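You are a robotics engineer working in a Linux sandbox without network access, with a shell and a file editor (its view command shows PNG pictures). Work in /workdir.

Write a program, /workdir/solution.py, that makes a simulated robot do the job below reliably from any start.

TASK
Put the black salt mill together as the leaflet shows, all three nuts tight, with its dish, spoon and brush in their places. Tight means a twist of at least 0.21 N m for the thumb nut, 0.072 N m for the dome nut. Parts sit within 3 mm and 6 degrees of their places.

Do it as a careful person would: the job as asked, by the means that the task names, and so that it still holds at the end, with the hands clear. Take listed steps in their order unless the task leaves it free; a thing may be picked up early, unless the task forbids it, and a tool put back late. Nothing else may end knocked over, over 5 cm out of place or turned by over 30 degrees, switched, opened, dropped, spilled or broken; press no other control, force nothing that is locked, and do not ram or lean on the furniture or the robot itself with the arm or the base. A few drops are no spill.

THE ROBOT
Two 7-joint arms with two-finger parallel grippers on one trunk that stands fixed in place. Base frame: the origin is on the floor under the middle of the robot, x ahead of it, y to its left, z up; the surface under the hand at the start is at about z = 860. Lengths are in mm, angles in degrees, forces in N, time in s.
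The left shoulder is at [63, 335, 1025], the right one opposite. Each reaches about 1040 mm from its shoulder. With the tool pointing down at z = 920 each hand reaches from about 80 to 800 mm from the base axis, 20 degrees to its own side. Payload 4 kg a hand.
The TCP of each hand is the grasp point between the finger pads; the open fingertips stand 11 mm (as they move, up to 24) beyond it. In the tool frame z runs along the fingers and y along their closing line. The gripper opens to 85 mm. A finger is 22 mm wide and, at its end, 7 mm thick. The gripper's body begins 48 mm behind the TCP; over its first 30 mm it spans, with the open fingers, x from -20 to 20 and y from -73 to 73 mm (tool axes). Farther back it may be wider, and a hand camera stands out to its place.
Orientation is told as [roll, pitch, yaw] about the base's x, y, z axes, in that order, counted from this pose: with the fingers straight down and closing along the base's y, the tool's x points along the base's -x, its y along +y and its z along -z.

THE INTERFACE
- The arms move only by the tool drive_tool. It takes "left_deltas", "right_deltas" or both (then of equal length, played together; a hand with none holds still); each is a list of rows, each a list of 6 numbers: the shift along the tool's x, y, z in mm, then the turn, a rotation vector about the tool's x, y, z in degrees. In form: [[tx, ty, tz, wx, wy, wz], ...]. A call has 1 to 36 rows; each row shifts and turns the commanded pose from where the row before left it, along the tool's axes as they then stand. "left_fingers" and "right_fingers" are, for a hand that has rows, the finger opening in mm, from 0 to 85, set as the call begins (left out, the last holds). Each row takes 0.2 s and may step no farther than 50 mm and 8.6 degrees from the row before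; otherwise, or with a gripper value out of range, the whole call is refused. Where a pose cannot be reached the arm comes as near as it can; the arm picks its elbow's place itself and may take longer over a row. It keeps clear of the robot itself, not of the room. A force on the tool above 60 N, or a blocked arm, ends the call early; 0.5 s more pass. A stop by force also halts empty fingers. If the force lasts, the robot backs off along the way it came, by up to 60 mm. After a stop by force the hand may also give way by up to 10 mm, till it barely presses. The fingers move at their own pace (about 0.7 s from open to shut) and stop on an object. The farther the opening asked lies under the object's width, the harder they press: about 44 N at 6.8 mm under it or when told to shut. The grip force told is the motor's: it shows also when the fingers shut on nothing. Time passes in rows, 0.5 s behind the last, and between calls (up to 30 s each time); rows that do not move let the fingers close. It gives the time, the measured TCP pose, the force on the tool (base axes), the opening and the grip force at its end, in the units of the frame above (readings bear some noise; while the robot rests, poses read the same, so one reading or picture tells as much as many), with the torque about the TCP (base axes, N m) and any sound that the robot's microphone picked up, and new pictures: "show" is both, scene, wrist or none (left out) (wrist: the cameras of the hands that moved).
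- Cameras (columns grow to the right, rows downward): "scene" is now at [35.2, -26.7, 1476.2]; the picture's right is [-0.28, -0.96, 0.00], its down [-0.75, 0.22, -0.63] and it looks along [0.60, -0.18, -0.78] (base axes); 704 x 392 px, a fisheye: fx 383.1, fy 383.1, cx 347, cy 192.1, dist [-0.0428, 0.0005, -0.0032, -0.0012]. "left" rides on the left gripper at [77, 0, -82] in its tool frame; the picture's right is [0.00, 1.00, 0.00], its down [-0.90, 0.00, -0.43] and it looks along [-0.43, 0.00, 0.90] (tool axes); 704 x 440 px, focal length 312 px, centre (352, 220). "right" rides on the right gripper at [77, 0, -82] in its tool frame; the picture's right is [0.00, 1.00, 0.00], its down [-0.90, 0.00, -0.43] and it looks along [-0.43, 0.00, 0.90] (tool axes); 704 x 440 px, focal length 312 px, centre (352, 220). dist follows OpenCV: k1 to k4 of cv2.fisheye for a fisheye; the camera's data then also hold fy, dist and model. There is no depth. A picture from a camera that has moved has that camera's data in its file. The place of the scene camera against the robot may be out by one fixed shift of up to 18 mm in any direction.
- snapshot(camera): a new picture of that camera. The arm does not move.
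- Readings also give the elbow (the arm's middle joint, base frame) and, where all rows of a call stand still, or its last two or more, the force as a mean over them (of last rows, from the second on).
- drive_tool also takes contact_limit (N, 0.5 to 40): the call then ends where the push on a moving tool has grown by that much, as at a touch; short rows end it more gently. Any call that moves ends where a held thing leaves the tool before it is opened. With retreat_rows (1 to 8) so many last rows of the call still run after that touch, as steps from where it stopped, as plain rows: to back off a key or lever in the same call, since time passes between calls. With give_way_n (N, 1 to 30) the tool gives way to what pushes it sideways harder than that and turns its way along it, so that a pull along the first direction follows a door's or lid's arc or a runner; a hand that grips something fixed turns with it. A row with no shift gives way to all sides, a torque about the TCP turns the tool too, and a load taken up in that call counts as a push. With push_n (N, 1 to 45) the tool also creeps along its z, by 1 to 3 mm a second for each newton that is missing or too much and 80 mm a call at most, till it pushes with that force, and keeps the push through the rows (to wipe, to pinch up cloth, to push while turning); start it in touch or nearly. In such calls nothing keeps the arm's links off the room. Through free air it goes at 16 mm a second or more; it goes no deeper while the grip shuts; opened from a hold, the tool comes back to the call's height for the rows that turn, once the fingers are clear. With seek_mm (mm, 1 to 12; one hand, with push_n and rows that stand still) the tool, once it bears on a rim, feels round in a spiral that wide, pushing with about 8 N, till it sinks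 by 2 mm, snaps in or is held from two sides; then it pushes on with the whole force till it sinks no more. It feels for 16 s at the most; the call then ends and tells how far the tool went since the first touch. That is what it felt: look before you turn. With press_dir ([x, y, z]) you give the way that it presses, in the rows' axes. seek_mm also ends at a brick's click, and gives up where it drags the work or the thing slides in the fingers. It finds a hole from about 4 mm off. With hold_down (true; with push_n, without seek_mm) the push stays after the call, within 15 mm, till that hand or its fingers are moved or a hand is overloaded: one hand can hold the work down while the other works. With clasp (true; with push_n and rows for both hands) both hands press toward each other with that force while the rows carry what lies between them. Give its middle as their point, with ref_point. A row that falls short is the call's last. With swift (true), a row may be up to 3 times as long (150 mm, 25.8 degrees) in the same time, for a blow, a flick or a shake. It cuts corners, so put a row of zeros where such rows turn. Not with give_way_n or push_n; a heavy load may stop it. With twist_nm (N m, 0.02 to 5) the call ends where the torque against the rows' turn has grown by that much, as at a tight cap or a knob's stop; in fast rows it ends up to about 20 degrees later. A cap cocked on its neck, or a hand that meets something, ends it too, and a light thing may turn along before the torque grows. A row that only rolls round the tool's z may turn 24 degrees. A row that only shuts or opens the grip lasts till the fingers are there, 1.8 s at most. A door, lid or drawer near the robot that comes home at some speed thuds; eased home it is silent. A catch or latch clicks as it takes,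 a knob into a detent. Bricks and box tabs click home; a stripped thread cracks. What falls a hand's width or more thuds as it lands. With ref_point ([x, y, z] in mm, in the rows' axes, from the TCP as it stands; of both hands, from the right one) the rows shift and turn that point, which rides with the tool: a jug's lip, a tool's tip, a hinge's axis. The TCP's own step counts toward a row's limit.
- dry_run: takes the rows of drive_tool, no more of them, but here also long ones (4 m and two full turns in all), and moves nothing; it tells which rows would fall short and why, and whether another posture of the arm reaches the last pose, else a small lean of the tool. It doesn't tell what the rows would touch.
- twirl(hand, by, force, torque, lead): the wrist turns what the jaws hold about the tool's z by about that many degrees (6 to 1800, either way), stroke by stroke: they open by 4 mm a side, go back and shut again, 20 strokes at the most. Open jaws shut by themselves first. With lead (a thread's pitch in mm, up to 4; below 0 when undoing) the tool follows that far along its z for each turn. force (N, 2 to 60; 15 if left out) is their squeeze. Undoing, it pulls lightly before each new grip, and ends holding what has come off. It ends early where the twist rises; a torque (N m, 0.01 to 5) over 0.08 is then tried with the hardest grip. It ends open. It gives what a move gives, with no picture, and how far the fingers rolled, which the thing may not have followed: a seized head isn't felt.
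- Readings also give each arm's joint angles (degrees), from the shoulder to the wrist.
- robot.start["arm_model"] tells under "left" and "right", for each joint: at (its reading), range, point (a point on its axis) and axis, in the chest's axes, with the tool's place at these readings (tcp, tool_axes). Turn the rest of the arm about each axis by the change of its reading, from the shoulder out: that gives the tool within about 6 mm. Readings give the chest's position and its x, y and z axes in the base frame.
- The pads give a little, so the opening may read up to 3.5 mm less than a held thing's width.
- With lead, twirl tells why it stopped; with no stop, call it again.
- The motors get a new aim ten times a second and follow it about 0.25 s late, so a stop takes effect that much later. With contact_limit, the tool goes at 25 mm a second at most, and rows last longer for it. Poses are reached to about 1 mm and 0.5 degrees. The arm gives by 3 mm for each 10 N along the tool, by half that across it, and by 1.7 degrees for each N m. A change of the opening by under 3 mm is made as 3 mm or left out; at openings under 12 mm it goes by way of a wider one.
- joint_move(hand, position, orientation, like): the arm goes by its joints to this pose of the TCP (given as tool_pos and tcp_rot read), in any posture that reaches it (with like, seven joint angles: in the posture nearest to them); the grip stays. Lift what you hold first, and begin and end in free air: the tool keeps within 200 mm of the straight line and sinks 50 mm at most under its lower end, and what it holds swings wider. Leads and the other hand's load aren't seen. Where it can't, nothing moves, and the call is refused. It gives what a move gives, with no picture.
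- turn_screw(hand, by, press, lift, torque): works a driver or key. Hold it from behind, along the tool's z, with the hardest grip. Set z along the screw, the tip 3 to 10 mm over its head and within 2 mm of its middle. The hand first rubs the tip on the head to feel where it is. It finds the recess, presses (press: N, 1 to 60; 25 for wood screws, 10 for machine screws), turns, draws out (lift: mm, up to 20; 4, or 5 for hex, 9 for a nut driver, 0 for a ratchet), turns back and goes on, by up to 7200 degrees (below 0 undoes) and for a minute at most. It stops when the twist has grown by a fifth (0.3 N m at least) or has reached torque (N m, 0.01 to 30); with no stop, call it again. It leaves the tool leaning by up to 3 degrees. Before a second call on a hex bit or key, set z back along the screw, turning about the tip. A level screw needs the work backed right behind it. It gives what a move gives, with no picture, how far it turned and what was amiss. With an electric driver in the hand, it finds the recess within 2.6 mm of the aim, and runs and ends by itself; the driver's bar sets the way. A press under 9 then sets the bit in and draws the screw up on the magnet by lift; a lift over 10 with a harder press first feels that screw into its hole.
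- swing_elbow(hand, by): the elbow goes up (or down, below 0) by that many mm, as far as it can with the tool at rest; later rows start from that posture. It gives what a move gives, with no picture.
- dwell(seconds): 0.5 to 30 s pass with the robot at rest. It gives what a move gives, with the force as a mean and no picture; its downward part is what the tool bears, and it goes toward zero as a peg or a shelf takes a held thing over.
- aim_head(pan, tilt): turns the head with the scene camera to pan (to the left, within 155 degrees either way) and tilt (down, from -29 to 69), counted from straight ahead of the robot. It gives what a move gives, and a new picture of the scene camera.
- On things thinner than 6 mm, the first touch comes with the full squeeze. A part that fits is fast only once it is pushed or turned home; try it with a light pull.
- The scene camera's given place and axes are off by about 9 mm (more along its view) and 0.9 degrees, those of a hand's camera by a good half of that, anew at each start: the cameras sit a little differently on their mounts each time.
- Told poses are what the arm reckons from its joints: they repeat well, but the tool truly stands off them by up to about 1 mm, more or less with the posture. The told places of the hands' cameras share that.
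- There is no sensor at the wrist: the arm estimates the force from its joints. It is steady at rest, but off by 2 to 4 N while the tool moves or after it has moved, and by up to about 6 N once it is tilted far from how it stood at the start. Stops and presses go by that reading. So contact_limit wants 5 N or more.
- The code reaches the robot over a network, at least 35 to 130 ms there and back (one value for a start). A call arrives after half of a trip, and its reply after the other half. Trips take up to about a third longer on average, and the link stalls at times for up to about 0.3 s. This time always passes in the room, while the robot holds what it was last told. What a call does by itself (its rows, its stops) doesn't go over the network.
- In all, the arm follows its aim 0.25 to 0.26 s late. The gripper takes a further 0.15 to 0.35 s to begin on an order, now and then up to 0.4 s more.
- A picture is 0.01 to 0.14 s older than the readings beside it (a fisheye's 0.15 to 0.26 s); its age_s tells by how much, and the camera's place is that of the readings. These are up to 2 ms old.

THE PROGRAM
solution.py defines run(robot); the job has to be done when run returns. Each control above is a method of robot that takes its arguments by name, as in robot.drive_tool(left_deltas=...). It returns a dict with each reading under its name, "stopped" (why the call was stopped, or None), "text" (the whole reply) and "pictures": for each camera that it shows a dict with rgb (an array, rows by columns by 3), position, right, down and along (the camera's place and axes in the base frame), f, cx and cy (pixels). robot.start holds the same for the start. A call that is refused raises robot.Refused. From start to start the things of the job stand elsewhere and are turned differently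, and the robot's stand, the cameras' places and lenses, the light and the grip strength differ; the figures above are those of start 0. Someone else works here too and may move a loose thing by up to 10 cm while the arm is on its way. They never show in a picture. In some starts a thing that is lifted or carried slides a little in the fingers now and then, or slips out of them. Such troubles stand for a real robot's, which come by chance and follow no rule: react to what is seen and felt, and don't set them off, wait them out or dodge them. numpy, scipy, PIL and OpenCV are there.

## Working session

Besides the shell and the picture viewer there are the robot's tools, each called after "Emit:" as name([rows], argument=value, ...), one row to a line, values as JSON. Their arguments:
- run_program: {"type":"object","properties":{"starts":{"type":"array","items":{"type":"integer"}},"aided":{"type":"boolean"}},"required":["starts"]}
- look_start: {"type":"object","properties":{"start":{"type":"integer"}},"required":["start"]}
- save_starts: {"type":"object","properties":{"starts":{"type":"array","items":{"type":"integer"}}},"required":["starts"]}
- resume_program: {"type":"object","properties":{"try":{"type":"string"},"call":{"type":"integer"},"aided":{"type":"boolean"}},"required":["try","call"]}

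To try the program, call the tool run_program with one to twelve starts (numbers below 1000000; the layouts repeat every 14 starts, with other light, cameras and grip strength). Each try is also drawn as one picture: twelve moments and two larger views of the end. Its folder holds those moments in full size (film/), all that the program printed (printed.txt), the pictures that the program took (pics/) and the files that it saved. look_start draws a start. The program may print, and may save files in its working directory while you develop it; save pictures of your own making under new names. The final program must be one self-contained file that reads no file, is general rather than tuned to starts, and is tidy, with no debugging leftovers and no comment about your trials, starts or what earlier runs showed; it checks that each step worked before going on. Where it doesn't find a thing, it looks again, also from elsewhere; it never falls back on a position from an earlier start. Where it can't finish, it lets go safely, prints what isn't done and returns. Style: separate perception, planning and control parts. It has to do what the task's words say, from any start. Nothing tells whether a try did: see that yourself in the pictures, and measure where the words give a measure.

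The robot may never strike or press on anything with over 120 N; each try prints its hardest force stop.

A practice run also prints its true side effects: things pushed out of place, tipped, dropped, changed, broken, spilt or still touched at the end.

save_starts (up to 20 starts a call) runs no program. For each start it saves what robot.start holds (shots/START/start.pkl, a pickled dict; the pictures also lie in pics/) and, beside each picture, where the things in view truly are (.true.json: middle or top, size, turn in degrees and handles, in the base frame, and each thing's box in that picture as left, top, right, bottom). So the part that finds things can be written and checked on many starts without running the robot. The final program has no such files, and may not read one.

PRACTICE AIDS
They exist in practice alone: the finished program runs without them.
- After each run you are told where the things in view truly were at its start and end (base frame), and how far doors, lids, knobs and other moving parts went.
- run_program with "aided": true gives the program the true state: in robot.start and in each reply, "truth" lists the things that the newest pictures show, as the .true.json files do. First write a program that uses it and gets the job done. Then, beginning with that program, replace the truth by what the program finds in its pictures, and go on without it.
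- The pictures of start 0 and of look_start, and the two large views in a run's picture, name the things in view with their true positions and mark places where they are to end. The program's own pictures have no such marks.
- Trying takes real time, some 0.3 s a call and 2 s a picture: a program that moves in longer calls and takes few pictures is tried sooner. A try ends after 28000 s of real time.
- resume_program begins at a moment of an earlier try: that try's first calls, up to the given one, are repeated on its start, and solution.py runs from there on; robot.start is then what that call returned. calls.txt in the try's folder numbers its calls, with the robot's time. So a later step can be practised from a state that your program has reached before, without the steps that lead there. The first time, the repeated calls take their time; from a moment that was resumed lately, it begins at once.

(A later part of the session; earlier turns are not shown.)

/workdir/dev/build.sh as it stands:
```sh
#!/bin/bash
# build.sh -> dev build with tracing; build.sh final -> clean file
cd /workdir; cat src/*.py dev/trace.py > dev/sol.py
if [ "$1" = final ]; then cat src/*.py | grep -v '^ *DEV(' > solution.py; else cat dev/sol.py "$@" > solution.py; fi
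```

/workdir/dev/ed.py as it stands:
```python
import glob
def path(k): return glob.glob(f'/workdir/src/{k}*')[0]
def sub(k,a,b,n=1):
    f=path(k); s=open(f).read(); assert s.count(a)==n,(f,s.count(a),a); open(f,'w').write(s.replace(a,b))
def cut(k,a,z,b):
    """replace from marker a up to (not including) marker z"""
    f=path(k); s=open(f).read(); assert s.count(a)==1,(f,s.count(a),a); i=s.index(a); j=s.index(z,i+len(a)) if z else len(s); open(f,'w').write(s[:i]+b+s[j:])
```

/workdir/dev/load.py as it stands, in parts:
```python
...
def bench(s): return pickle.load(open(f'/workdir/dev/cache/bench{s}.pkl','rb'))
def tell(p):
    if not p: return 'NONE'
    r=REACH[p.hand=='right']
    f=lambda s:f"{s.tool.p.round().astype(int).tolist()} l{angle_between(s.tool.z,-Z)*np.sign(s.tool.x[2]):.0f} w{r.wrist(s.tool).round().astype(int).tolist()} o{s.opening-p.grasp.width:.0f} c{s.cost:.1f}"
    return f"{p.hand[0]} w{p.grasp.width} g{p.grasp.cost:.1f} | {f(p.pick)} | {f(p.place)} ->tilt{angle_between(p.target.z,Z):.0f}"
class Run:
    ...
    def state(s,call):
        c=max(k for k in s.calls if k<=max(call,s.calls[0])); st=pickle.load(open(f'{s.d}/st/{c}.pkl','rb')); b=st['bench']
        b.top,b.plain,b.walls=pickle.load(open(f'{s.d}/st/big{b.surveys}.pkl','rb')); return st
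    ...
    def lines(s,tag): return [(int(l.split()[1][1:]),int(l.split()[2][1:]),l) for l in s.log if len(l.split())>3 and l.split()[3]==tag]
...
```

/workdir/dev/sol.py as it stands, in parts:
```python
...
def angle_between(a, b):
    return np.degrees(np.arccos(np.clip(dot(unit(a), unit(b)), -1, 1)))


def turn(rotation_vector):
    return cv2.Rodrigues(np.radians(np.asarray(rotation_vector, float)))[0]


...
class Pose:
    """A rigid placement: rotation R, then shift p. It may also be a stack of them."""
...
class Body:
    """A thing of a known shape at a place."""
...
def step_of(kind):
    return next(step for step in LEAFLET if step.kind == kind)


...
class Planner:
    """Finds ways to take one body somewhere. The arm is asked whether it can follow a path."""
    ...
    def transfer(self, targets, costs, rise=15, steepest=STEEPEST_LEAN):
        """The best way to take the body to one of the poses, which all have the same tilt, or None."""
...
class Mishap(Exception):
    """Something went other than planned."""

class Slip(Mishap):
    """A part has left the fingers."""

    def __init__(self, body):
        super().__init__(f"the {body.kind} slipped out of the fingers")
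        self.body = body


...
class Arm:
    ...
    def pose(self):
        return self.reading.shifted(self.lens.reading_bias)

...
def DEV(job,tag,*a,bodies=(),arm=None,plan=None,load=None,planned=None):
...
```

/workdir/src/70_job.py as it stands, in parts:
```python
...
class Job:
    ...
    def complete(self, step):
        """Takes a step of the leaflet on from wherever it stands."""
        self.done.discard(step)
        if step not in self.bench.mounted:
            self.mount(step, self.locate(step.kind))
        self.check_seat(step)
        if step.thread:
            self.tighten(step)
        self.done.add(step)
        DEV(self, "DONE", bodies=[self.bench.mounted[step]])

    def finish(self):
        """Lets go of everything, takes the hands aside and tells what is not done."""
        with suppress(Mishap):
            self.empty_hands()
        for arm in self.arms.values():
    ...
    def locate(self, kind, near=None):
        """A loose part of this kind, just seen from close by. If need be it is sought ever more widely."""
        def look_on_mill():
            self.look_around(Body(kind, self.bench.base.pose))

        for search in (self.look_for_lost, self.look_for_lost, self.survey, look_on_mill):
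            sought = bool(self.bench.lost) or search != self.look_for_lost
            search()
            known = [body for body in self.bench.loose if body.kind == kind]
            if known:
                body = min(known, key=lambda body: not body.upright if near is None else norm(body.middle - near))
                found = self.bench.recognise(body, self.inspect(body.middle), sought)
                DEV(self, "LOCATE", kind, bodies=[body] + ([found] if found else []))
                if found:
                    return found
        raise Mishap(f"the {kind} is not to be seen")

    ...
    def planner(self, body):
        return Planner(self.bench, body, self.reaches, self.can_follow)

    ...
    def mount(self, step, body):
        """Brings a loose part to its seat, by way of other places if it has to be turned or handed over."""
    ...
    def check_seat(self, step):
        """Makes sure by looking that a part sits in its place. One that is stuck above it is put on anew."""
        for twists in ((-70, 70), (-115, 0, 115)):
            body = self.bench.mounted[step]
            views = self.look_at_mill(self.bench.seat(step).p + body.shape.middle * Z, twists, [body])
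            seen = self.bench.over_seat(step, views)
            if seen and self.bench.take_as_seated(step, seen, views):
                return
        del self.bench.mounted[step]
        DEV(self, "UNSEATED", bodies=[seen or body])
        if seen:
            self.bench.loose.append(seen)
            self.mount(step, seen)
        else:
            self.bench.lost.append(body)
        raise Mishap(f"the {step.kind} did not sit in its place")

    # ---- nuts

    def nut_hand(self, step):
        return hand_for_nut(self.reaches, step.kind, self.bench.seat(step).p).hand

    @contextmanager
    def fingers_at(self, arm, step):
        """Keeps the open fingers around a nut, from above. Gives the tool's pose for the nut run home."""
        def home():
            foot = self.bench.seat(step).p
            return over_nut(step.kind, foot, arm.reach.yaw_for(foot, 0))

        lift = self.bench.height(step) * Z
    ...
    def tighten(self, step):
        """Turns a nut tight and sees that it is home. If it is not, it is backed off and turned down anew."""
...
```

```bash
cd /workdir && cat src/40_reach.py
```

```text
# =============================================================================
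# Planning: reach, room and routes
# =============================================================================

class Reach:
    """What one arm can reach, reckoned with its elbow up. Its methods take stacks of poses too."""

    def __init__(self, state, hand):
        model = state["arm_model"][hand]
        joints = np.array([*model["point"], model["tcp"]]) + state["chest position"]
        self.hand = hand
        self.shoulder = np.r_[joints[0, :2], joints[1, 2]]
        self.upper, self.fore, self.tool_length = norm(np.diff(joints[1::2], axis=0))

    def span(self, tool):
        return tool.p - self.tool_length * tool.z - self.shoulder

    def slack(self, tool):
        """How much farther the arm could stretch."""
        return self.upper + self.fore - norm(self.span(tool))

    def wrist(self, tool):
        """How far the wrist is bent down and aside, and how far it is twisted."""
        length, along = norm(self.span(tool))[..., None], unit(self.span(tool))
        up = unit(Z - along * along[..., 2:])
        ahead = np.clip((self.fore ** 2 + length ** 2 - self.upper ** 2) / (2 * self.fore * length), -1, 1)
        drop = np.sqrt(1 - ahead ** 2)
        forearm, top = ahead * along - drop * up, ahead * up + drop * along
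        halfway = unit(forearm + tool.z)
        carried = top - 2 * dot(top, halfway)[..., None] * halfway
        return np.degrees([np.arctan2(-dot(tool.z, top), dot(tool.z, forearm)),
                           np.arcsin(np.clip(dot(tool.z, np.cross(top, forearm)), -1, 1)),
                           np.arctan2(dot(carried, tool.y), dot(carried, tool.x))])

    def twist(self, tool):
        return self.wrist(tool)[2]

    def allows(self, tool, twist_limit=180):
        bend, _, twist = self.wrist(tool)
        span = self.span(tool)
        return ((self.slack(tool) > 7) & (norm(span[..., :2]) > 240) & (span[..., 0] > 130)
                & (bend < 113) & (np.abs(twist) <= twist_limit))

    def strain(self, tool):
        """How awkward a pose is; infinite if it is out of reach."""
        bend, aside, twist = self.wrist(tool)
        excess = np.maximum([(np.abs(twist) - 70) / 30, (50 - self.slack(tool)) / 10, (25 - bend) / 8,
                             (np.abs(aside) - 25) / 15, angle_between(tool.z, -Z) / 15], 0)
        return np.where(self.allows(tool, 150), excess.sum(0), np.inf)

    def yaw_for(self, point, twist):
        return heading(point - self.shoulder) + 180 + twist

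    def eased(self, tool, about, slack=20):
        """The pose, with the fingers leaning outward about a point as far as the reach asks."""
        axis = level(heading(tool.p - self.shoulder) - 90)
        leaned = (tool.turned(turn(lean * axis), about) for lean in range(64))
        return next((pose for pose in leaned if self.slack(pose) > slack), tool)

    def sweep(self, start, goal, via=None, twist=None):
        """Closely spaced poses from start to goal, turning the way that the wrist can go."""
        leans = [swing(-Z, pose.z) for pose in (start, goal)]
        first, last = (heading(-lean.T @ pose.x) for lean, pose in zip(leans, (start, goal)))
        expected = self.twist(goal) - (self.twist(start) if twist is None else twist)
        spin = expected + wrap(last - first - expected)
        leans = turn_vector(leans)
        via = (start.p + goal.p) / 2 if via is None else via
        length = 2 * max(norm(via - start.p), norm(goal.p - via))
        t = np.linspace(0, 1, int(max(length / 12, abs(spin) / 3.5, norm(leans[1] - leans[0]) / 3)) + 2)[:, None]
        turns = (Rotation.from_rotvec(leans[0] + t * (leans[1] - leans[0]), degrees=True)
                 * Rotation.from_rotvec((first + t * spin) * Z, degrees=True))
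        return Pose((1 - t) ** 2 * start.p + 2 * t * (1 - t) * via + t ** 2 * goal.p, turns.as_matrix() @ FINGERS_DOWN)


def way_out(tool):
    """The most upward way along which the open fingers leave what is between them."""
    return unit(Z - tool.y * tool.y[2])


class Room:
    """What the hands have to keep clear of: everything on the bench but the bodies left out."""

    def __init__(self, bench, *left_out, headroom=16.0):
        self.bench, self.ground, self.headroom = bench, bench.ground, headroom
        self.strays = set(bench.missing) - {body.kind for body in left_out if body} | {"pillar"}
        bodies = [body for body in bench.beside(*left_out) if body not in bench.boards]
        self.points = np.vstack([bench.walls, bench.rims, clouds(bodies)])

    @cached_property
    def relief(self):
        heights = self.ground.height.copy()
        np.maximum.at(heights, Chart.cells(self.points), self.points[:, 2])
        return heights

    @cached_property
    def skyline(self):
        """The height to travel over. It allows for a part that stands where none is known."""
        stray = max(SHAPES[kind].high[2] - SHAPES[kind].sunk for kind in self.strays)
        floor = self.ground.table + SHAPES["board"].high[2] + stray
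        return np.maximum(ndimage.maximum_filter(self.relief, 9), floor) + self.headroom

    def near(self, point, reach=400):
        return self.points[norm(self.points - point) < reach]

    def seems_free(self, tools, opening):
        """A quick test whether the hand stays above everything, for each pose of a stack."""
        corners = tools(gripper(opening).corners().reshape(-1, 3))
        free = (corners[..., 2] > self.ground.height[Chart.cells(corners)] + 0.9).all(-1)
        points = tools[free](gripper(opening).cloud[::3])
        free[free] = (points[..., 2] > self.relief[Chart.cells(points)]).all(-1)
        return free

    def lift_needed(self, tools, outline):
        """How far each pose has to rise for these points of the tool to pass over everything."""
        points = tools(outline)
        return np.maximum((self.skyline[Chart.cells(points)] - points[..., 2]).max(-1), 0)

    def above(self, reach, tool, outline):
        """The pose lifted over everything, and leaning about its lowest point as far as the reach then asks."""
        for _ in range(3):
            points = tool(outline)
            tool = reach.eased(tool, points[points[:, 2].argmin()], 11)
            tool = tool.shifted(self.lift_needed(tool, outline) * Z)
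        return tool

    def route(self, reach, start, goal, outline, twist=None, low=False):
        """A stack of poses from above the start to above the goal, or None. A low one avoids passing over things."""
        start, goal = self.above(reach, start, outline), self.above(reach, goal, outline)
        middle, best, least = (start.p + goal.p) / 2, None, np.inf
        vias = [np.r_[(end.p + 200 * level(angle))[:2], middle[2]] for end in (goal, start) for angle in range(0, 360, 45)]
        for via in [middle, *vias]:
            path = reach.sweep(start, goal, via, twist)
            cost = norm(np.diff(path.p, axis=0)).sum() + 500 * low * (~self.bench.top[Chart.cells(path.p)]).any()
            path.p[:, 2] = arched(path.p[:, 2] + self.lift_needed(path, outline))
            cost += 3 * path.p[:, 2].max()
            if cost < least and reach.allows(path)[1:].all():
                best, least = path, cost
            if best and not low:
                break
        return best

    def viewpoint(self, reach, target, twist, distance):
        """A pose from which the hand's camera looks closely and aslant at the target."""
        axes = facing(reach.yaw_for(target, twist)) @ turn(-12 * Y)
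        tool = Pose(target - distance * axes[:, 2], axes)
        for _ in range(4):
            tool = reach.eased(tool, target)
            tool = tool.shifted(self.lift_needed(tool, gripper(85).cloud) * Z)
        return tool

    @cached_property
    def spare(self):
        """How far each cell lies inside a level, empty stretch that is well away from the table's edge."""
        surface = self.ground.surface
        even = ndimage.maximum_filter(surface, 3) == ndimage.minimum_filter(surface, 3)
        empty = (surface <= len(self.bench.boards)) & (self.relief < self.ground.height + 2) & self.bench.plain
        safe = (Chart.depth(self.bench.top) > 50) & (np.abs(Chart.points(0)[..., 1]) < 600)
        return Chart.depth(even & empty & safe)


def arched(heights):
    """Heights that rise and fall once, not too steeply, and nowhere lie below the given ones."""
    apart = np.abs(np.subtract.outer(*[np.arange(len(heights))] * 2))
    heights = (heights - 14 * np.maximum(apart - 1, 0)).max(1)
    return np.minimum(np.maximum.accumulate(heights), np.maximum.accumulate(heights[::-1])[::-1])


def survey_poses(side, table, offset):
    """Poses from which one hand's camera sees its half of the table from all sides."""
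    rows = ((450, (430, 260, 90), 90, 0), (660, (70, 260, 450), 180, 40),
            (620, (500, 330, 160), 270, 8), (480, (100, 290, 470), 180, 8))
    return [Pose((x - abs(offset), side * (y + offset), table + 225), facing(side * yaw, lean))
            for x, ys, yaw, lean in rows for y in ys]


def parking_pose(side, table):
    return Pose((400, side * 560, table + 270), facing(side * 170))
```

```bash
cd /workdir/dev && export OMP_NUM_THREADS=1 OPENBLAS_NUM_THREADS=1 && python3 - <<'E'
from ed import *
sub('60','''class Slip(Mishap):''','''class Unseen(Mishap):
    """A part has been sought everywhere in vain."""


class Slip(Mishap):''')
sub('70','raise Mishap(f"the {kind} is not to be seen")','raise Unseen(f"the {kind} is not to be seen")')
sub('70','''        if step not in self.bench.mounted:
            self.mount(step, self.locate(step.kind))
        self.check_seat(step)
        if step.thread:
            self.tighten(step)
''','''        if step not in self.bench.mounted:
            try:
                self.mount(step, self.locate(step.kind))
            except Unseen as unseen:
                print(f"Looking whether it is in its place, since {unseen}.")
                self.bench.mounted[step] = Body(step.kind, self.bench.seat(step))
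        self.check_seat(step)
        if step.thread:
            self.tighten(step)
        if step.kind == "spoon":
            self.face_as_drawn(step)
''')
cut('70','''        del self.bench.mounted[step]
        DEV(self, "UNSEATED"''','    # ---- nuts','''        DEV(self, "UNSEATED", bodies=[seen or body])
        if seen:
            self.put_on_anew(step, seen)
        else:
            self.bench.lost.append(self.bench.mounted.pop(step))
        raise Mishap(f"the {step.kind} did not sit in its place")

    def put_on_anew(self, step, body):
        del self.bench.mounted[step]
        self.bench.loose.append(body)
        self.mount(step, body)

    def face_as_drawn(self, step):
        """Turns a part that had to go in facing another way than drawn, if a hand can do so."""
        body, seat = self.bench.mounted[step], self.bench.seat(step)
        if angle_between(body.pose.x, seat.x) > 4 and self.planner(body).transfer([seat], [0]):
            self.put_on_anew(step, body)
            self.check_seat(step)

''')
E
./build.sh; cat > t33.py <<'E'
from load import *
st=step_of('spoon')
for name in sys.argv[1:]:
    r=Run(name); c=[c for c,p,l in r.lines('DONE') if 'DONE spoon' in l][0]
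    B=r.state(c)['bench']; B.lenience=1
    for a in (-20,20,60,180):
        b=B.mounted[st]=Body('spoon',B.seat(st)@Pose(R=turn(a*Z))); t0=time.time()
        print(name,a,tell(Planner(B,b,REACH,lambda *a:True).transfer([B.seat(st)],[0])),round(time.time()-t0),flush=True)
E
python3 t33.py 019_start26 019_start17 016_start27 > /tmp/a.txt & python3 t33.py 019_start23 017_start16 017_start19; wait; cat /tmp/a.txt; cat x5.py
```

```text
019_start23 -20 l w4.3 g1.6 | [523, 11, 980] l-0 w[77, 0, -7] o16 c0.0 | [523, 11, 980] l-0 w[77, 0, 13] o9 c0.3 ->tilt0 19
019_start23 20 l w4.3 g1.6 | [518, 11, 979] l15 w[56, 9, 32] o16 c1.0 | [519, 13, 979] l15 w[53, 4, 13] o16 c1.0 ->tilt0 17
019_start23 60 r w4.3 g4.0 | [526, 15, 986] l-5 w[89, 0, 2] o9 c2.9 | [528, 9, 986] l-5 w[85, 4, -59] o9 c1.1 ->tilt0 18
019_start23 180 r w4.3 g2.3 | [522, 9, 985] l-0 w[80, 0, -58] o16 c0.0 | [523, 11, 985] l0 w[80, 0, 122] o16 c1.7 ->tilt0 18
017_start16 -20 r w4.3 g1.6 | [599, -115, 978] l-0 w[79, 0, -77] o16 c0.3 | [599, -115, 978] l-0 w[79, 0, -57] o9 c0.7 ->tilt0 18
017_start16 20 r w4.3 g2.9 | [606, -117, 977] l-10 w[95, 6, -40] o9 c1.2 | [605, -119, 977] l-10 w[90, 8, -60] o16 c0.7 ->tilt0 17
017_start16 60 r w4.3 g5.7 | [601, -115, 987] l15 w[55, 1, 3] o9 c4.0 | [600, -116, 987] l15 w[68, -13, -54] o9 c1.5 ->tilt0 19
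017_start16 180 r w4.3 g2.3 | [601, -113, 983] l-0 w[80, 0, -57] o16 c0.0 | [599, -115, 983] l0 w[80, 0, 123] o16 c1.8 ->tilt0 18
017_start19 -20 r w4.3 g2.3 | [609, -63, 983] l0 w[85, 0, -20] o16 c0.0 | [609, -63, 983] l0 w[85, 0, 0] o16 c0.0 ->tilt0 17
017_start19 20 r w4.3 g4.4 | [616, -57, 978] l-5 w[95, -2, 20] o9 c4.1 | [617, -60, 978] l-5 w[95, 0, 0] o16 c2.1 ->tilt0 18
017_start19 60 r w4.3 g4.0 | [610, -68, 984] l5 w[80, 4, 58] o16 c1.6 | [604, -66, 984] l5 w[75, 0, 0] o9 c2.6 ->tilt0 18
017_start19 180 NONE 43
019_start26 -20 l w4.3 g2.3 | [602, 34, 985] l-0 w[86, 0, 2] o16 c0.0 | [603, 34, 985] l-0 w[86, 0, 22] o16 c0.0 ->tilt0 19
019_start26 20 l w4.3 g4.4 | [612, 36, 979] l-5 w[95, -3, 43] o16 c4.5 | [611, 33, 979] l-5 w[97, -2, 22] o16 c2.7 ->tilt0 19
019_start26 60 l w4.3 g4.0 | [600, 29, 986] l5 w[85, 5, 80] o16 c1.8 | [597, 34, 986] l5 w[77, 2, 21] o9 c2.6 ->tilt0 19
019_start26 180 r w4.3 g2.3 | [603, 36, 985] l0 w[94, 0, 139] o16 c5.6 | [603, 34, 985] l-0 w[94, 0, -41] o16 c2.8 ->tilt0 20
019_start17 -20 l w11.4 g8.5 | [685, 28, 942] l25 w[95, -25, -68] o9 c6.0 | [682, 29, 942] l25 w[73, -24, -55] o5 c9.6 ->tilt0 30
019_start17 20 l w4.3 g1.5 | [681, 27, 978] l25 w[62, -19, -38] o16 c1.7 | [683, 27, 978] l25 w[79, -24, -53] o16 c2.4 ->tilt0 19
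019_start17 60 l w4.3 g3.9 | [664, 31, 974] l65 w[-34, -5, -4] o9 c13.2 | [683, 41, 974] l65 w[58, -65, -48] o16 c7.0 ->tilt0 30
019_start17 180 NONE 33
016_start27 -20 r w4.3 g4.3 | [666, 26, 981] l15 w[70, 2, 7] o16 c1.0 | [665, 27, 981] l15 w[73, 8, 24] o5 c2.4 ->tilt0 18
016_start27 20 NONE 36
016_start27 60 NONE 32
016_start27 180 NONE 35

def _test(self):
    self.insist(self.survey)
    self.insist(self.draw_base_near)
    def lay(kind): self.move_aside(self.locate(kind))
    def drag(b): self.drag_out(self.locate(b.kind,b.middle))
    for b in [b for b in self.bench.loose if not b.upright or b.kind=='spacer'][:3]:
        if b.kind=='crank':
            for _ in range(3):
                if not next(x for x in self.bench.loose if x.kind=='crank').upright: self.insist(lay,'crank')
        else:
            with suppress(Mishap): drag(b)
    for kind in UTENSILS:
        self.insist(lay,kind); self.insist(self.complete,step_of(kind))
Job.run=_test
```

```bash
cd /workdir; cat src/30_camera.py src/36_bench.py
```

```text
# =============================================================================
# Perception: pictures and the cameras' true mounts
# =============================================================================

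DIRECTIONS = 8

# Each material's colours, from shade to glare, as lab() gives them.
PALETTE = {
    WALNUT: [(14, 16, 19), (30, 23, 32), (52, 28, 43), (62, 17, 22)],
    BLACK: [(10, 1, 4), (33, 8, 15), (36, 1, 2), (52, 3, 0)],
    BRASS: [(14, 9, 27), (30, 17, 54), (55, 18, 83), (78, 6, 95), (94, -9, 60)],
    STEEL: [(30, 5, 18), (55, 8, 30), (78, 3, 12), (99, 0, 0)],
    GLASS: [(48, -13, 24), (70, -15, 28), (86, -15, 18)],
    PALE: [(72, 10, 40), (85, 5, 33), (99, -3, 14)],
    TABLE: [(58, 22, 70), (75, 15, 80), (90, -2, 72), (93, 0, 48)],
}


@lru_cache(maxsize=None)
def material_table():
    """For each colour, in steps of 4, how likely each material is."""
    weights = [0.7, 1.5, 0.8]
    colours = lab(grid(*[np.arange(2, 256, 4)] * 3)[None])[0] * weights
    likely = []
    for stops in PALETTE.values():
        shades = np.vstack([np.linspace(a, b, 8) for a, b in itertools.pairwise(stops)])
        likely.append((1 + (cKDTree(shades * weights).query(colours)[0] / 18) ** 2) ** -4)
    return np.float32(likely / (np.sum(likely, 0) + 0.002)).T.reshape(64, 64, 64, -1)


@dataclass
class Lens:
    """A hand's camera: its told mount on the tool, and how it truly differs from that."""

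    mount: Pose
    offset: Pose = field(default_factory=Pose)
    zoom: float = 1.0
    reading_bias: np.ndarray = field(default_factory=lambda: np.zeros(3))


def told_pose(picture):
    axes = np.c_[picture["right"], picture["down"], picture["along"]]
    return Pose(picture["position"], Rotation.from_matrix(axes).as_matrix())


class View:
    """One picture of a hand's camera, with the tool's pose and opening as they read."""

    def __init__(self, picture, hand, reading, opening, lens):
        self.rgb = np.ascontiguousarray(picture["rgb"])
        self.hand, self.reading, self.opening, self.lens = hand, reading, opening, lens
        self.told, self.told_focal = told_pose(picture), picture["f"]
        self.centre = np.array([picture["cx"], picture["cy"]]) - 0.5
        self.size = np.array(self.rgb.shape[1::-1])
        self.correct()

    def correct(self, sag=Pose()):
        self.pose = self.told @ self.lens.offset @ sag
        self.tool = self.pose @ (self.lens.mount @ self.lens.offset).inverse()
        self.focal = self.told_focal * self.lens.zoom

    def project(self, points):
        local = self.pose.local(points)
        return self.centre + self.focal * local[..., :2] / np.maximum(local[..., 2:], 1.0)

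    def rays(self, pixels):
        flat = (pixels - self.centre) / self.focal
        return np.c_[flat, np.ones(len(flat))] @ self.pose.R.T

    def frames(self, pixels, border=2):
        return ((pixels > border) & (pixels < self.size - 1 - border)).all(-1)

    def shows(self, points):
        """Which points lie in the picture and beside the hand's own fingers."""
        pixels = self.project(points)
        return self.frames(pixels) & (sample(self.beside_hand, pixels) > 0)

    @cached_property
    def beside_hand(self):
        mask = np.full(self.rgb.shape[:2], 255, np.uint8)
        for corners in gripper(self.opening).finger_corners(margin=3.0):
            pixels = np.clip(self.project(self.tool(corners)), -3000, 3000)
            cv2.fillConvexPoly(mask, cv2.convexHull(pixels.astype(np.int32)), 0)
        return mask

    @cached_property
    def gradients(self):
        """The products xx, xy, yy of the colour's gradients."""
        colours = cv2.GaussianBlur(lab(self.rgb), (0, 0), 0.6)
        gx, gy = (cv2.Scharr(colours, -1, dx, 1 - dx, scale=1 / 32) for dx in (1, 0))
        return np.dstack([dot(gx, gx), dot(gx, gy), dot(gy, gy)])

    def _even_gradients(self):
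        """The gradients, with all clear edges equally strong and faint ones left out."""
        even = self.gradients / (self.gradients[..., ::2].sum(-1, keepdims=True) + 4.0 ** 2)
        return even * even[..., ::2].sum(-1, keepdims=True) * (self.beside_hand[..., None] > 0)

    @cached_property
    def busy(self):
        """How much each neighbourhood holds edges of several directions (0 to 255)."""
        xx, xy, yy = cv2.split(cv2.GaussianBlur(self._even_gradients(), (0, 0), 9))
        return np.uint8(np.clip(1500 * (xx + yy - np.hypot(xx - yy, 2 * xy)), 0, 255))

    @cached_property
    def cues(self):
        """Layers in percent: how likely each material is, then how much an edge of each direction stands out."""
        likely = material_table()[tuple(cv2.split(cv2.GaussianBlur(self.rgb, (0, 0), 1) >> 2))]
        xx, xy, yy = cv2.split(self._even_gradients())
        edges = np.array([cv2.dilate(np.maximum(2.5 * ((xx - yy) * cos(a) + 2 * xy * sin(a)) - 1.5 * (xx + yy), 0),
                                     np.ones((5, 5))) for a in np.arange(0, 360, 360 / DIRECTIONS)])
        layers = [*cv2.split(likely), *(edges - edges.mean(0))]
        return np.int8([100 * cv2.GaussianBlur(layer, (0, 0), 1) * (self.beside_hand > 0) for layer in layers])

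    def edges_across(self, pixels, normals, reach):
        """Offsets and strengths (0 to 1) of the edges met along each pixel's normal."""
        steps = np.arange(-reach - 1, reach + 2.0)
        xx, xy, yy = np.moveaxis(sample(self.gradients, pixels[:, None] + steps[:, None] * normals[:, None]), -1, 0)
        u, v = normals.T[..., None]
        energy = np.maximum(xx * u * u + 2 * xy * u * v + yy * v * v, 1e-6)
        strength = energy / (energy + 4.0 ** 2) * (energy / (xx + yy + 1e-6)) ** 3
        height = np.log(energy + 1)
        rise, fall = height[:, 1:-1] - height[:, :-2], height[:, 1:-1] - height[:, 2:]
        peak = (rise > 0) & (fall >= 0)
        return steps[1:-1] + peak * (rise - fall) / np.where(peak, 2 * (rise + fall), 1), peak * strength[:, 1:-1]


def lab(rgb):
    """Lightness and two hue axes. Hue is stressed, so that shadows count for less."""
    return cv2.cvtColor(np.float32(rgb) / 255, cv2.COLOR_RGB2Lab) * np.float32([1, 1.5, 1.5])


def sample(image, pixels):
    """The image's values at pixels of any array shape, interpolated."""
    flat = np.asarray(pixels, np.float32).reshape(-1, 2)
    width = min(max(len(flat), 1), 4096)
    padded = np.zeros((max(-(-len(flat) // width), 1) * width, 2), np.float32)
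    padded[:len(flat)] = flat
    values = cv2.remap(image, padded.reshape(-1, width, 2), None, cv2.INTER_LINEAR,
                       borderMode=cv2.BORDER_REPLICATE)
    return values.reshape(len(padded), -1)[:len(flat)].reshape(np.shape(pixels)[:-1] + image.shape[2:])


def match_features(views):
    """Rows of (view, other view, pixel, other pixel) for spots that two views share."""
    sift = cv2.SIFT_create(1500, contrastThreshold=0.012, enable_precise_upscale=True)
    found = []
    for view in views:
        mask = cv2.erode(view.beside_hand, np.ones((45, 45), np.uint8))
        spots, looks = sift.detectAndCompute(cv2.cvtColor(view.rgb, cv2.COLOR_RGB2GRAY), mask)
        looks = np.sqrt(looks / looks.sum(1, keepdims=True)) if len(spots) > 2 else None
        found.append((np.array([spot.pt for spot in spots]), looks))
    rows = []
    for i, j in itertools.combinations(range(len(views)), 2):
        baseline = views[j].pose.p - views[i].pose.p
        if not 40 < norm(baseline) < 380 or found[i][1] is None or found[j][1] is None:
            continue
        distance = 1 - found[i][1] @ found[j][1].T
        best, nearest = distance.argmin(1), np.partition(distance, 1, axis=1)
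        good = (nearest[:, 0] < 0.6 * nearest[:, 1]) & (distance.argmin(0)[best] == np.arange(len(best)))
        here, there = found[i][0][good], found[j][0][best[good]]
        planes = unit(np.cross(views[i].rays(here), baseline))
        good = np.abs(dot(planes, unit(views[j].rays(there)))) < 0.1
        rows.append(np.c_[np.tile([i, j], (good.sum(), 1)), here[good], there[good]])
    return np.vstack(rows)


def settle_mount(views):
    """Splits what one hand's views tell into the camera's mount and a fixed error of the TCP reading."""
    lens = views[0].lens
    terms = np.vstack([np.c_[view.reading.R, np.eye(3)] for view in views])
    gaps = np.concatenate([view.told.p - view.reading.p for view in views])
    place, lens.reading_bias = np.linalg.lstsq(terms, gaps, rcond=None)[0].reshape(2, 3)
    axes = Rotation.from_matrix([view.reading.R.T @ view.told.R for view in views]).mean()
    lens.mount = Pose(place, axes.as_matrix())


def calibrate(views, matches):
    """Finds each camera's true mount and each view's sag, so that matched rays meet.

    Returns the median miss in pixels.
    """
    for hand in SIDE:
        settle_mount([view for view in views if view.hand == hand])
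    first, second = matches[:, :2].T.astype(int)
    side = np.array([list(SIDE).index(view.hand) for view in views])
    told_R = np.array([view.told.R for view in views])
    told_p = np.array([view.told.p for view in views])
    focal, centre = views[0].told_focal, views[0].centre
    leeway = np.r_[np.tile([20, 20, 20, 3, 3, 3, 0.002], 2), np.tile([0.7] * 3 + [0.1] * 3, len(views))]

    def misses(x):
        mounts, sags = x[:14].reshape(2, 7)[side], x[14:].reshape(-1, 6)
        R = told_R @ Rotation.from_rotvec(mounts[:, 3:6] + sags[:, 3:], degrees=True).as_matrix()
        p = told_p + np.einsum("nij,nj->ni", told_R, mounts[:, :3] + sags[:, :3])
        a, b = (np.einsum("nij,nj->ni", R[k], np.c_[pixels - centre, focal * (1 + mounts[k, 6])])
                for k, pixels in ((first, matches[:, 2:4]), (second, matches[:, 4:6])))
        baseline = p[second] - p[first]
        slopes = [np.einsum("nji,nj->ni", R[k], np.cross(ray, baseline))[:, :2]
                  for k, ray in ((first, b), (second, a))]
        return dot(np.cross(a, b), baseline) / norm(np.hstack(slopes))

    x = np.zeros(len(leeway))
    for scale, count in [(s, 14) for s in (10, 5, 2, 1, 0.6)] + [(0.4, len(x))] * 3:
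        miss = misses(x)
        slope = np.array([(misses(x + 1e-5 * e) - miss) / 1e-5 for e in np.eye(len(x))[:count]])
        weighted, stiffness = slope / (1 + (miss / scale) ** 2), leeway[:count] ** -2
        x[:count] -= np.linalg.solve(weighted @ slope.T + np.diag(stiffness),
                                     weighted @ miss + stiffness * x[:count])
    for view, mount, sag in zip(views, x[:14].reshape(2, 7)[side], x[14:].reshape(-1, 6)):
        view.lens.offset, view.lens.zoom = Pose(mount[:3], turn(mount[3:6])), 1 + mount[6]
        view.correct(Pose(sag[:3], turn(sag[3:])))
    return np.median(np.abs(misses(x)))


def triangulate(views, matches):
    """The matched spots whose rays meet cleanly, as points in the room."""
    points = []
    for i, j in np.unique(matches[:, :2], axis=0).astype(int):
        rows = matches[(matches[:, 0] == i) & (matches[:, 1] == j)]
        a, b = unit(views[i].rays(rows[:, 2:4])), unit(views[j].rays(rows[:, 4:6]))
        across, baseline = np.cross(a, b), views[j].pose.p - views[i].pose.p
        depth = dot(np.cross(baseline, b), across) / np.maximum(dot(across, across), 1e-9)
        met = views[i].pose.p + depth[:, None] * a
        good = (norm(views[j].project(met) - rows[:, 4:6]) < 0.8) & (norm(across) > 0.15) & (depth > 100)
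        points.append(met[good])
    return np.vstack(points)


# =============================================================================
# Perception: the table, the boards and the mill's base
# =============================================================================

class Chart:
    """The grid on which the table is mapped, seen from above."""

    CELL = 3.0
    CORNER = np.array([240.0, -750.0])
    SIZE = (240, 500)

    @classmethod
    def points(cls, height):
        flat = cls.place(np.moveaxis(np.indices(cls.SIZE), 0, -1))
        return np.dstack([flat, np.broadcast_to(height, cls.SIZE)])

    @classmethod
    def place(cls, cells):
        return cls.CORNER + cls.CELL * np.asarray(cells)

    @classmethod
    def cells(cls, points):
        cells = np.rint((np.asarray(points)[..., :2] - cls.CORNER) / cls.CELL).astype(int)
        return tuple(np.moveaxis(np.clip(cells, 0, np.array(cls.SIZE) - 1), -1, 0))

    @classmethod
    def distance_to(cls, points):
        empty = np.ones(cls.SIZE, bool)
        empty[cls.cells(points)] = False
        return cls.depth(empty)

    @classmethod
    def depth(cls, region):
        """How far each cell lies inside the region."""
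        return cls.CELL * np.minimum(cv2.distanceTransform(np.uint8(region), cv2.DIST_L2, 5), max(cls.SIZE))


def nearest_views(views, point, count):
    return sorted((view for view in views if view.shows(point)), key=lambda view: norm(view.pose.p - point))[:count]


def majority(layers, shown):
    """The median over the views that show a cell, or zero where none does."""
    ordered = np.sort(np.where(shown, layers, np.inf), 0)
    return np.nan_to_num(np.take_along_axis(ordered, shown.sum(0)[None] // 2, 0)[0], posinf=0)


def find_slabs(views, kind, table, tint, count, riders=()):
    """The boards or the base: rectangles that have more of a tint than what surrounds them.

    The riders are bodies that stand on the slab, in its frame.
    """
    def fitted(pose, near):
        motion, share = fit([Body(kind, pose), *moved(riders, pose)], near, STANDING, blurs=WIDE)
        return Body(kind, motion @ pose, share)

    slab = SHAPES[kind].slab
    points = Chart.points(table + 2 * slab.half[2])
    shown = np.array([view.shows(points) & (norm(points - view.pose.p) < 600) for view in views])
    picture = majority([sample(view.rgb, view.project(points)) @ np.float32(tint) for view in views], shown)
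    reach = int(norm(slab.half) / Chart.CELL) + 6
    around = Chart.CELL * grid(*[np.arange(-reach, reach + 1)] * 2, [0])
    yaws = np.arange(0, 180, 2.0)
    contrast = []
    for yaw in yaws:
        outside = (np.abs(around @ turn(yaw * Z)) - slab.half)[:, :2].max(1).reshape(2 * reach + 1, -1)
        inner, outer = np.abs(outside + 5) < 5, np.abs(outside - 5) < 5
        contrast.append(cv2.filter2D(picture, -1, inner / inner.sum() - outer / outer.sum()))
    contrast, found = np.array(contrast) * (Chart.depth(shown.any(0)) > slab.half[1]), []
    for _ in range(count + 2):
        best, *cell = np.unravel_index(contrast.argmax(), contrast.shape)
        middle = np.r_[Chart.place(cell), table + slab.half[2]]
        guesses = [Pose(middle, turn((yaws[best] + flip) * Z)) @ Pose(-slab.middle) for flip in (0, 180)]
        found.append(max((fitted(guess, nearest_views(views, middle, 8)) for guess in guesses), key=by_score))
        contrast[:, norm(points - middle) < 2 * slab.half[1]] = 0
    return [body for body in sorted(found, key=by_score)[-count:] if body.score > 0.3]


def find_walls(points, table):
    """The leaflet and whatever else stands tall behind the work, each as a sheet of points with room to spare."""
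    points = points[points[:, 2] > table + 25]
    points = points[cKDTree(points).query(points, 6)[0][:, -1] < 20]
    patches = ndimage.label(Chart.distance_to(points) < 24)[0][Chart.cells(points)]
    walls = [np.zeros((0, 3))]
    for patch in np.flatnonzero(np.bincount(patches) > 25):
        face = points[patches == patch]
        for _ in range(3):
            slopes = np.linalg.lstsq(np.c_[face[:, 1:], np.ones(len(face))], face[:, 0], rcond=None)[0]
            misses = np.abs(face @ [-1, *slopes[:2]] + slopes[2])
            face = face[misses < 3 * np.median(misses) + 2]
        if np.ptp(face[:, 1]) > 220 or face[:, 0].min() > 850:
            sheet = grid(np.arange(face[:, 1].min() - 45, face[:, 1].max() + 50, 5), np.arange(table, table + 280, 4))
            walls.append(np.c_[sheet @ slopes[:2] + slopes[2] - 4, sheet])
    return np.vstack(walls)


class Ground:
    """The level surfaces on which things rest: the table, and the slabs on it."""

    def __init__(self, table, slabs):
        self.table, self.slabs = table, slabs
        self.boxes = [(body.pose @ Pose(body.shape.slab.middle), body.shape.slab.half) for body in slabs]
        self.height = np.full(Chart.SIZE, table)
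        self.surface = np.zeros(Chart.SIZE, int)
        for number, (pose, half) in enumerate(self.boxes, 1):
            inside = (np.abs(pose.local(Chart.points(pose.p[2]))) < half).all(-1)
            self.height[inside], self.surface[inside] = pose.p[2] + half[2], number

    def levels_near(self, point, reach):
        around = point[:2] + grid(*[np.linspace(-reach, reach, 7)] * 2)
        return np.unique(self.height[Chart.cells(around)])

    def clearance(self, points):
        """How far each point is from the table and the slabs; below zero inside them."""
        gaps = [box_gap(pose.local(points), half) for pose, half in self.boxes]
        return np.min([points[..., 2] - self.table, *gaps], 0)
```

```bash
cd /workdir && cat src/20_solids.py src/25_gripper.py
```

```text
# =============================================================================
# Shapes
# =============================================================================
# A solid gives its edges as rows of (point, tangent, normal, other normal,
# sharp) and its skin as rows of (point, normal, material).

WALNUT, BLACK, BRASS, STEEL, GLASS, PALE, TABLE = range(7)


def spread(length, step):
    """Evenly spaced fractions of a length, about one step apart."""
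    count = max(1, round(length / step))
    return (np.arange(count) + 0.5) / count


class Lathe:
    """A solid of revolution. The (radius, height) outline runs counter-clockwise."""

    FACET = 10.0
    SHARP = 40.0

    def __init__(self, material, outline, at=(0, 0)):
        self.material = material
        self.outline = np.array(outline, float)
        self.at = np.array([*at, 0.0])
        self.sides = np.roll(self.outline, -1, 0) - self.outline
        self.normals = unit(self.sides[:, ::-1] * [1, -1])

    @staticmethod
    def _spin(pair, angles):
        return np.c_[pair[0] * cos(angles), pair[0] * sin(angles), np.full(len(angles), pair[1])]

    def edges(self, step):
        rows = []
        facets = np.arange(0, 360, self.FACET)
        for corner, side, normal, before in zip(self.outline, self.sides, self.normals,
                                                np.roll(self.normals, 1, 0)):
            if corner[0] > 0:
                a = 360 * spread(2 * np.pi * corner[0], step)
                sharp = np.full(len(a), angle_between(normal, before) > self.SHARP)
                rows.append(np.c_[self._spin(corner, a) + self.at, self._spin((1, 0), a + 90),
                                  self._spin(before, a), self._spin(normal, a), sharp])
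            if side[1] and corner[0] + side[0] / 2 > 0:
                for part in spread(norm(side), step):
                    rows.append(np.c_[self._spin(corner + part * side, facets) + self.at,
                                      self._spin(unit(side), facets),
                                      self._spin(normal, facets - self.FACET / 2),
                                      self._spin(normal, facets + self.FACET / 2), 0 * facets])
        return np.vstack(rows)

    def skin(self, step):
        rows = []
        for corner, side, normal in zip(self.outline, self.sides, self.normals):
            for point in corner + spread(norm(side), step)[:, None] * side:
                if point[0] > 0:
                    a = 360 * spread(2 * np.pi * point[0], step)
                    rows.append(np.c_[self._spin(point, a) + self.at, self._spin(normal, a),
                                      np.full(len(a), self.material)])
        return np.vstack(rows)

    def contains(self, points):
        radius, height = norm(points[:, :2] - self.at[:2]), points[:, 2]
        inside = np.zeros(len(points), bool)
        for (r, z), (dr, dz) in zip(self.outline, self.sides):
            if dz:
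                inside ^= ((z > height) != (z + dz > height)) & (radius < r + (height - z) * dr / dz)
        return inside


def tube(material, outer, inner, bottom, top, at=(0, 0)):
    return Lathe(material, [(inner, bottom), (outer, bottom), (outer, top), (inner, top)], at)


class Block:
    """A box along the axes; each hole is a solid cut out of it from face to face.

    Rounded edges show farther inside, by the bevel.
    """

    def __init__(self, material, low, high, holes=(), bevel=0.2):
        self.material, self.bevel = material, bevel
        self.middle = (np.array(high) + low) / 2
        self.half = (np.array(high) - low) / 2
        self.holes = holes

    def edges(self, step):
        rows = []
        for (a, b, c), s, t in itertools.product(((X, Y, Z), (Y, Z, X), (Z, X, Y)), (-1, 1), (-1, 1)):
            along = 2 * spread(2 * self.half @ a, step)[:, None] - 1
            points = self.middle + (self.half - self.bevel) * (along * a + s * b + t * c)
            rows.append(np.c_[points, np.tile([*a, *(s * b), *(t * c), 1], (len(points), 1))])
        for hole in self.holes:
            rims = hole.edges(step)
            rims = rims[np.abs(rims[:, 5]) < 0.5]
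            rims[:, [6, 7, 9, 10]] *= -1
            rows.append(rims)
        return np.vstack(rows)

    def skin(self, step):
        rows = []
        for axis, sign in itertools.product(range(3), (-1, 1)):
            spans = [[sign] if k == axis else 2 * spread(2 * self.half[k], step) - 1 for k in range(3)]
            points = self.middle + self.half * grid(*spans)
            normal = sign * np.eye(3)[axis]
            points = points[self.contains(points - 0.1 * normal)]
            rows.append(np.c_[points, np.tile([*normal, self.material], (len(points), 1))])
        return np.vstack(rows)

    def contains(self, points):
        inside = (np.abs(points - self.middle) < self.half).all(1)
        for hole in self.holes:
            inside &= ~hole.contains(points)
        return inside


class Warped:
    """A solid that is stretched and turned by a matrix, then shifted."""

    def __init__(self, solid, matrix, shift):
        self.solid, self.material = solid, solid.material
        self.matrix, self.inverse, self.shift = np.array(matrix, float), np.linalg.inv(matrix), shift

    def edges(self, step):
        rows = self.solid.edges(step)
        return np.c_[rows[:, :3] @ self.matrix.T + self.shift, unit(rows[:, 3:6] @ self.matrix.T),
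                     unit(rows[:, 6:9] @ self.inverse), unit(rows[:, 9:12] @ self.inverse), rows[:, 12]]

    def skin(self, step):
        rows = self.solid.skin(step)
        return np.c_[rows[:, :3] @ self.matrix.T + self.shift, unit(rows[:, 3:6] @ self.inverse), rows[:, 6]]

    def contains(self, points):
        return self.solid.contains((points - self.shift) @ self.inverse.T)


class Shape:
    """The solids of one thing, in its own frame: z up from the middle of its foot.

    It looks the same after a turn by its period about z (0 if it is round), and upside
    down if it is reversible. Its own hole in a board takes it in by the depth sunk.
    """

    def __init__(self, *solids, step=2.0, period=0, reversible=False, sunk=0):
        self.solids, self.material = solids, solids[0].material
        self.step, self.period, self.reversible, self.sunk = step, period, reversible, sunk

    def _uncovered(self, rows_of, outward):
        kept = []
        for solid in self.solids:
            rows = rows_of(solid)
            for other in self.solids:
                if other is not solid:
                    rows = rows[~other.contains(rows[:, :3] + 0.7 * outward(rows))]
            kept.append(rows)
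        return np.vstack(kept)

    @cached_property
    def edges(self):
        return self._uncovered(lambda s: s.edges(self.step), lambda r: unit(r[:, 6:9] + r[:, 9:12]))

    @cached_property
    def skin(self):
        return self._uncovered(lambda s: s.skin(1.5 * self.step), lambda r: r[:, 3:6])

    @cached_property
    def cloud(self):
        return np.vstack([self.skin[:, :3], self.edges[self.edges[:, 12] > 0, :3]])

    @cached_property
    def low(self):
        return self.edges[:, :3].min(0)

    @cached_property
    def high(self):
        return self.edges[:, :3].max(0)

    @cached_property
    def middle(self):
        return (self.low + self.high) / 2

    @cached_property
    def radius(self):
        return norm(self.cloud - self.middle).max()

    @cached_property
    def slab(self):
        """The box on whose top other things can rest."""
        return self.solids[0] if isinstance(self.solids[0], Block) else Block(self.material, self.low, self.high)

    @cached_property
    def _voxels(self):
        cell = self.step / 3
        counts = np.ceil((self.high - self.low) / cell).astype(int)
        filled = np.zeros(counts, bool)
        section = self.low + cell * (grid([0], *map(np.arange, counts[1:])) + 0.5)
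        for k, solid in itertools.product(range(counts[0]), self.solids):
            if solid.material != GLASS:
                filled[k] |= solid.contains(section + k * cell * X).reshape(counts[1:])
        return cell, np.pad(filled, 1)

    def hides(self, points, eye):
        """Which points the opaque solids hide from the eye (all in the shape's frame)."""
        cell, filled = self._voxels
        rays = unit(eye - points)
        enter, leave = box_span(points - self.middle, rays, (self.high - self.low) / 2)
        enter, leave = np.maximum(enter, 1.0), np.minimum(leave, norm(eye - points))
        hidden = enter < leave
        if hidden.any():
            length = (leave - enter)[hidden]
            depth = enter[hidden, None] + length[:, None] * spread(length.max(), self.step)
            cells = (points[hidden, None] + depth[..., None] * rays[hidden, None] - self.low) / cell + 1
            hidden[hidden] = filled[tuple(cells.astype(int).T)].any(0)
        return hidden

    def outline(self, eye):
        """The edges that show from the eye, and which of them border on the background."""
        edges = self.edges
        sight = eye - edges[:, :3]
        first, second = dot(edges[:, 6:9], sight) > 0, dot(edges[:, 9:12], sight) > 0
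        shown = (first != second) | (first & (edges[:, 12] > 0))
        edges, rim = edges[shown], (first != second)[shown]
        lifted = edges[:, :3] + 0.4 * self.step * unit(edges[:, 6:9] + edges[:, 9:12])
        free = ~self.hides(lifted, eye)
        return edges[free], rim[free]

    def face(self, eye):
        """The skin that shows from the eye."""
        skin = self.skin[dot(self.skin[:, 3:6], unit(eye - self.skin[:, :3])) > 0.3]
        return skin[~self.hides(skin[:, :3] + 0.4 * self.step * skin[:, 3:6], eye)]


def box_span(origins, rays, half):
    """How far along each ray it enters and leaves a box about the origin."""
    rays = np.where(np.abs(rays) < 1e-9, 1e-9, rays)
    a, b = (-half - origins) / rays, (half - origins) / rays
    return np.minimum(a, b).max(-1), np.maximum(a, b).min(-1)


def box_gap(points, half):
    """How far each point is from a box about the origin; below zero inside it."""
    beyond = np.abs(points) - half
    return norm(np.maximum(beyond, 0)) + np.minimum(beyond.max(-1), 0)


def fingertip(opening):
    """How far the fingertips stand beyond the TCP: the fingers swing on 57 mm links."""
    return np.sqrt(57.15 ** 2 - (opening / 2 - 5.5) ** 2) - 32.55


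class Gripper:
    """The hand at one opening, as boxes in the tool's frame."""

    HALF_PAD = 11.0

    def __init__(self, opening):
        gap, tip = opening / 2, fingertip(opening)
        finger = [((-11, gap, tip - 20), (11, gap + 7.5, tip)),
                  ((-11, gap, tip - 38), (11, gap + 10, tip - 20)),
                  ((-19.5, gap + 1, tip - 53), (19.5, gap + 30, tip - 38)),
                  ((-19.5, 0.6 * gap + 1, tip - 68), (19.5, gap + 32, tip - 53)),
                  ((-20, 0.3 * gap + 3, -78), (20, 62 + 0.26 * gap, tip - 62))]
        mirrored = [((x0, -y1, z0), (x1, -y0, z1)) for (x0, y0, z0), (x1, y1, z1) in finger]
        palm = [((-20, -40, -78), (20, 40, -48))]
        rest = [((-38, -42, -145), (38, 42, -72)),
                ((-47, -47, -350), (47, 47, -140)),
                ((30, -18, -125), (108, 18, -68)),
                ((30, -48, -180), (80, 48, -135))]
        low, high = np.array(finger + mirrored + palm + rest, float).transpose(1, 0, 2)
        self.middles, self.halves = (low + high) / 2, (high - low) / 2
        self.in_view = slice(0, len(finger + mirrored + palm))
        self.berths = np.interp(high[:, 2], (-70, tip - 20), (3, 0))

    def corners(self, margin=0.0):
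        return self.middles[:, None] + (self.halves[:, None] + margin) * grid(*[(-1, 1)] * 3)

    def finger_corners(self, margin):
        return self.corners(margin)[self.in_view]

    @cached_property
    def cloud(self):
        return np.vstack([Block(BLACK, middle - half + 2, middle + half - 2).skin(min(0.6 * max(half), 22))[:, :3]
                          for middle, half in zip(self.middles, self.halves)])

    def touches(self, points, margin):
        """Whether one of the points (in the tool's frame) is within a margin of the hand."""
        return (np.abs(points[:, None] - self.middles) < self.halves + self.berths[:, None] + margin).all(-1).any()

    def clearance(self, points, way):
        """How near the hand comes to the points as it leaves along a way between the pads (all in the tool's frame).

        The second figure takes what lies right under the hand less seriously.
        """
        side = self.middles[:, 1] >= 0
        axes = np.c_[np.cross(Y, way), Y, -np.copysign(X, way), -np.copysign(Z, way)]
        middles = np.float32(self.middles[side] @ axes)
        halves = np.float32(self.halves[side] @ np.abs(axes) + self.berths[side, None])
        points = np.float32(points[np.abs(points[:, 1]) < 85] @ axes)
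        points[:, 1] = np.abs(points[:, 1])
        gaps = np.ascontiguousarray(points.T)[:, None] - middles.T[..., None]
        gaps[:2] = np.abs(gaps[:2])
        gaps -= halves.T[..., None]
        gaps = gaps[:, gaps.max(0) < 5].T
        return gaps.max(1).min(initial=5), (gaps - 3 * way @ axes).max(1).min(initial=5)

    def hides(self, points, eye, margin=0.7):
        """Which points the fingers hide from the eye (all in the tool's frame)."""
        enter, leave = box_span(eye - self.middles[self.in_view], (points - eye)[:, None],
                                self.halves[self.in_view] + margin)
        return ((enter < leave) & (enter < 1) & (leave > 0)).any(1)


@lru_cache(maxsize=None)
def _gripper(half_millimetres):
    return Gripper(half_millimetres / 2)


def gripper(opening):
    return _gripper(round(2 * opening))
```

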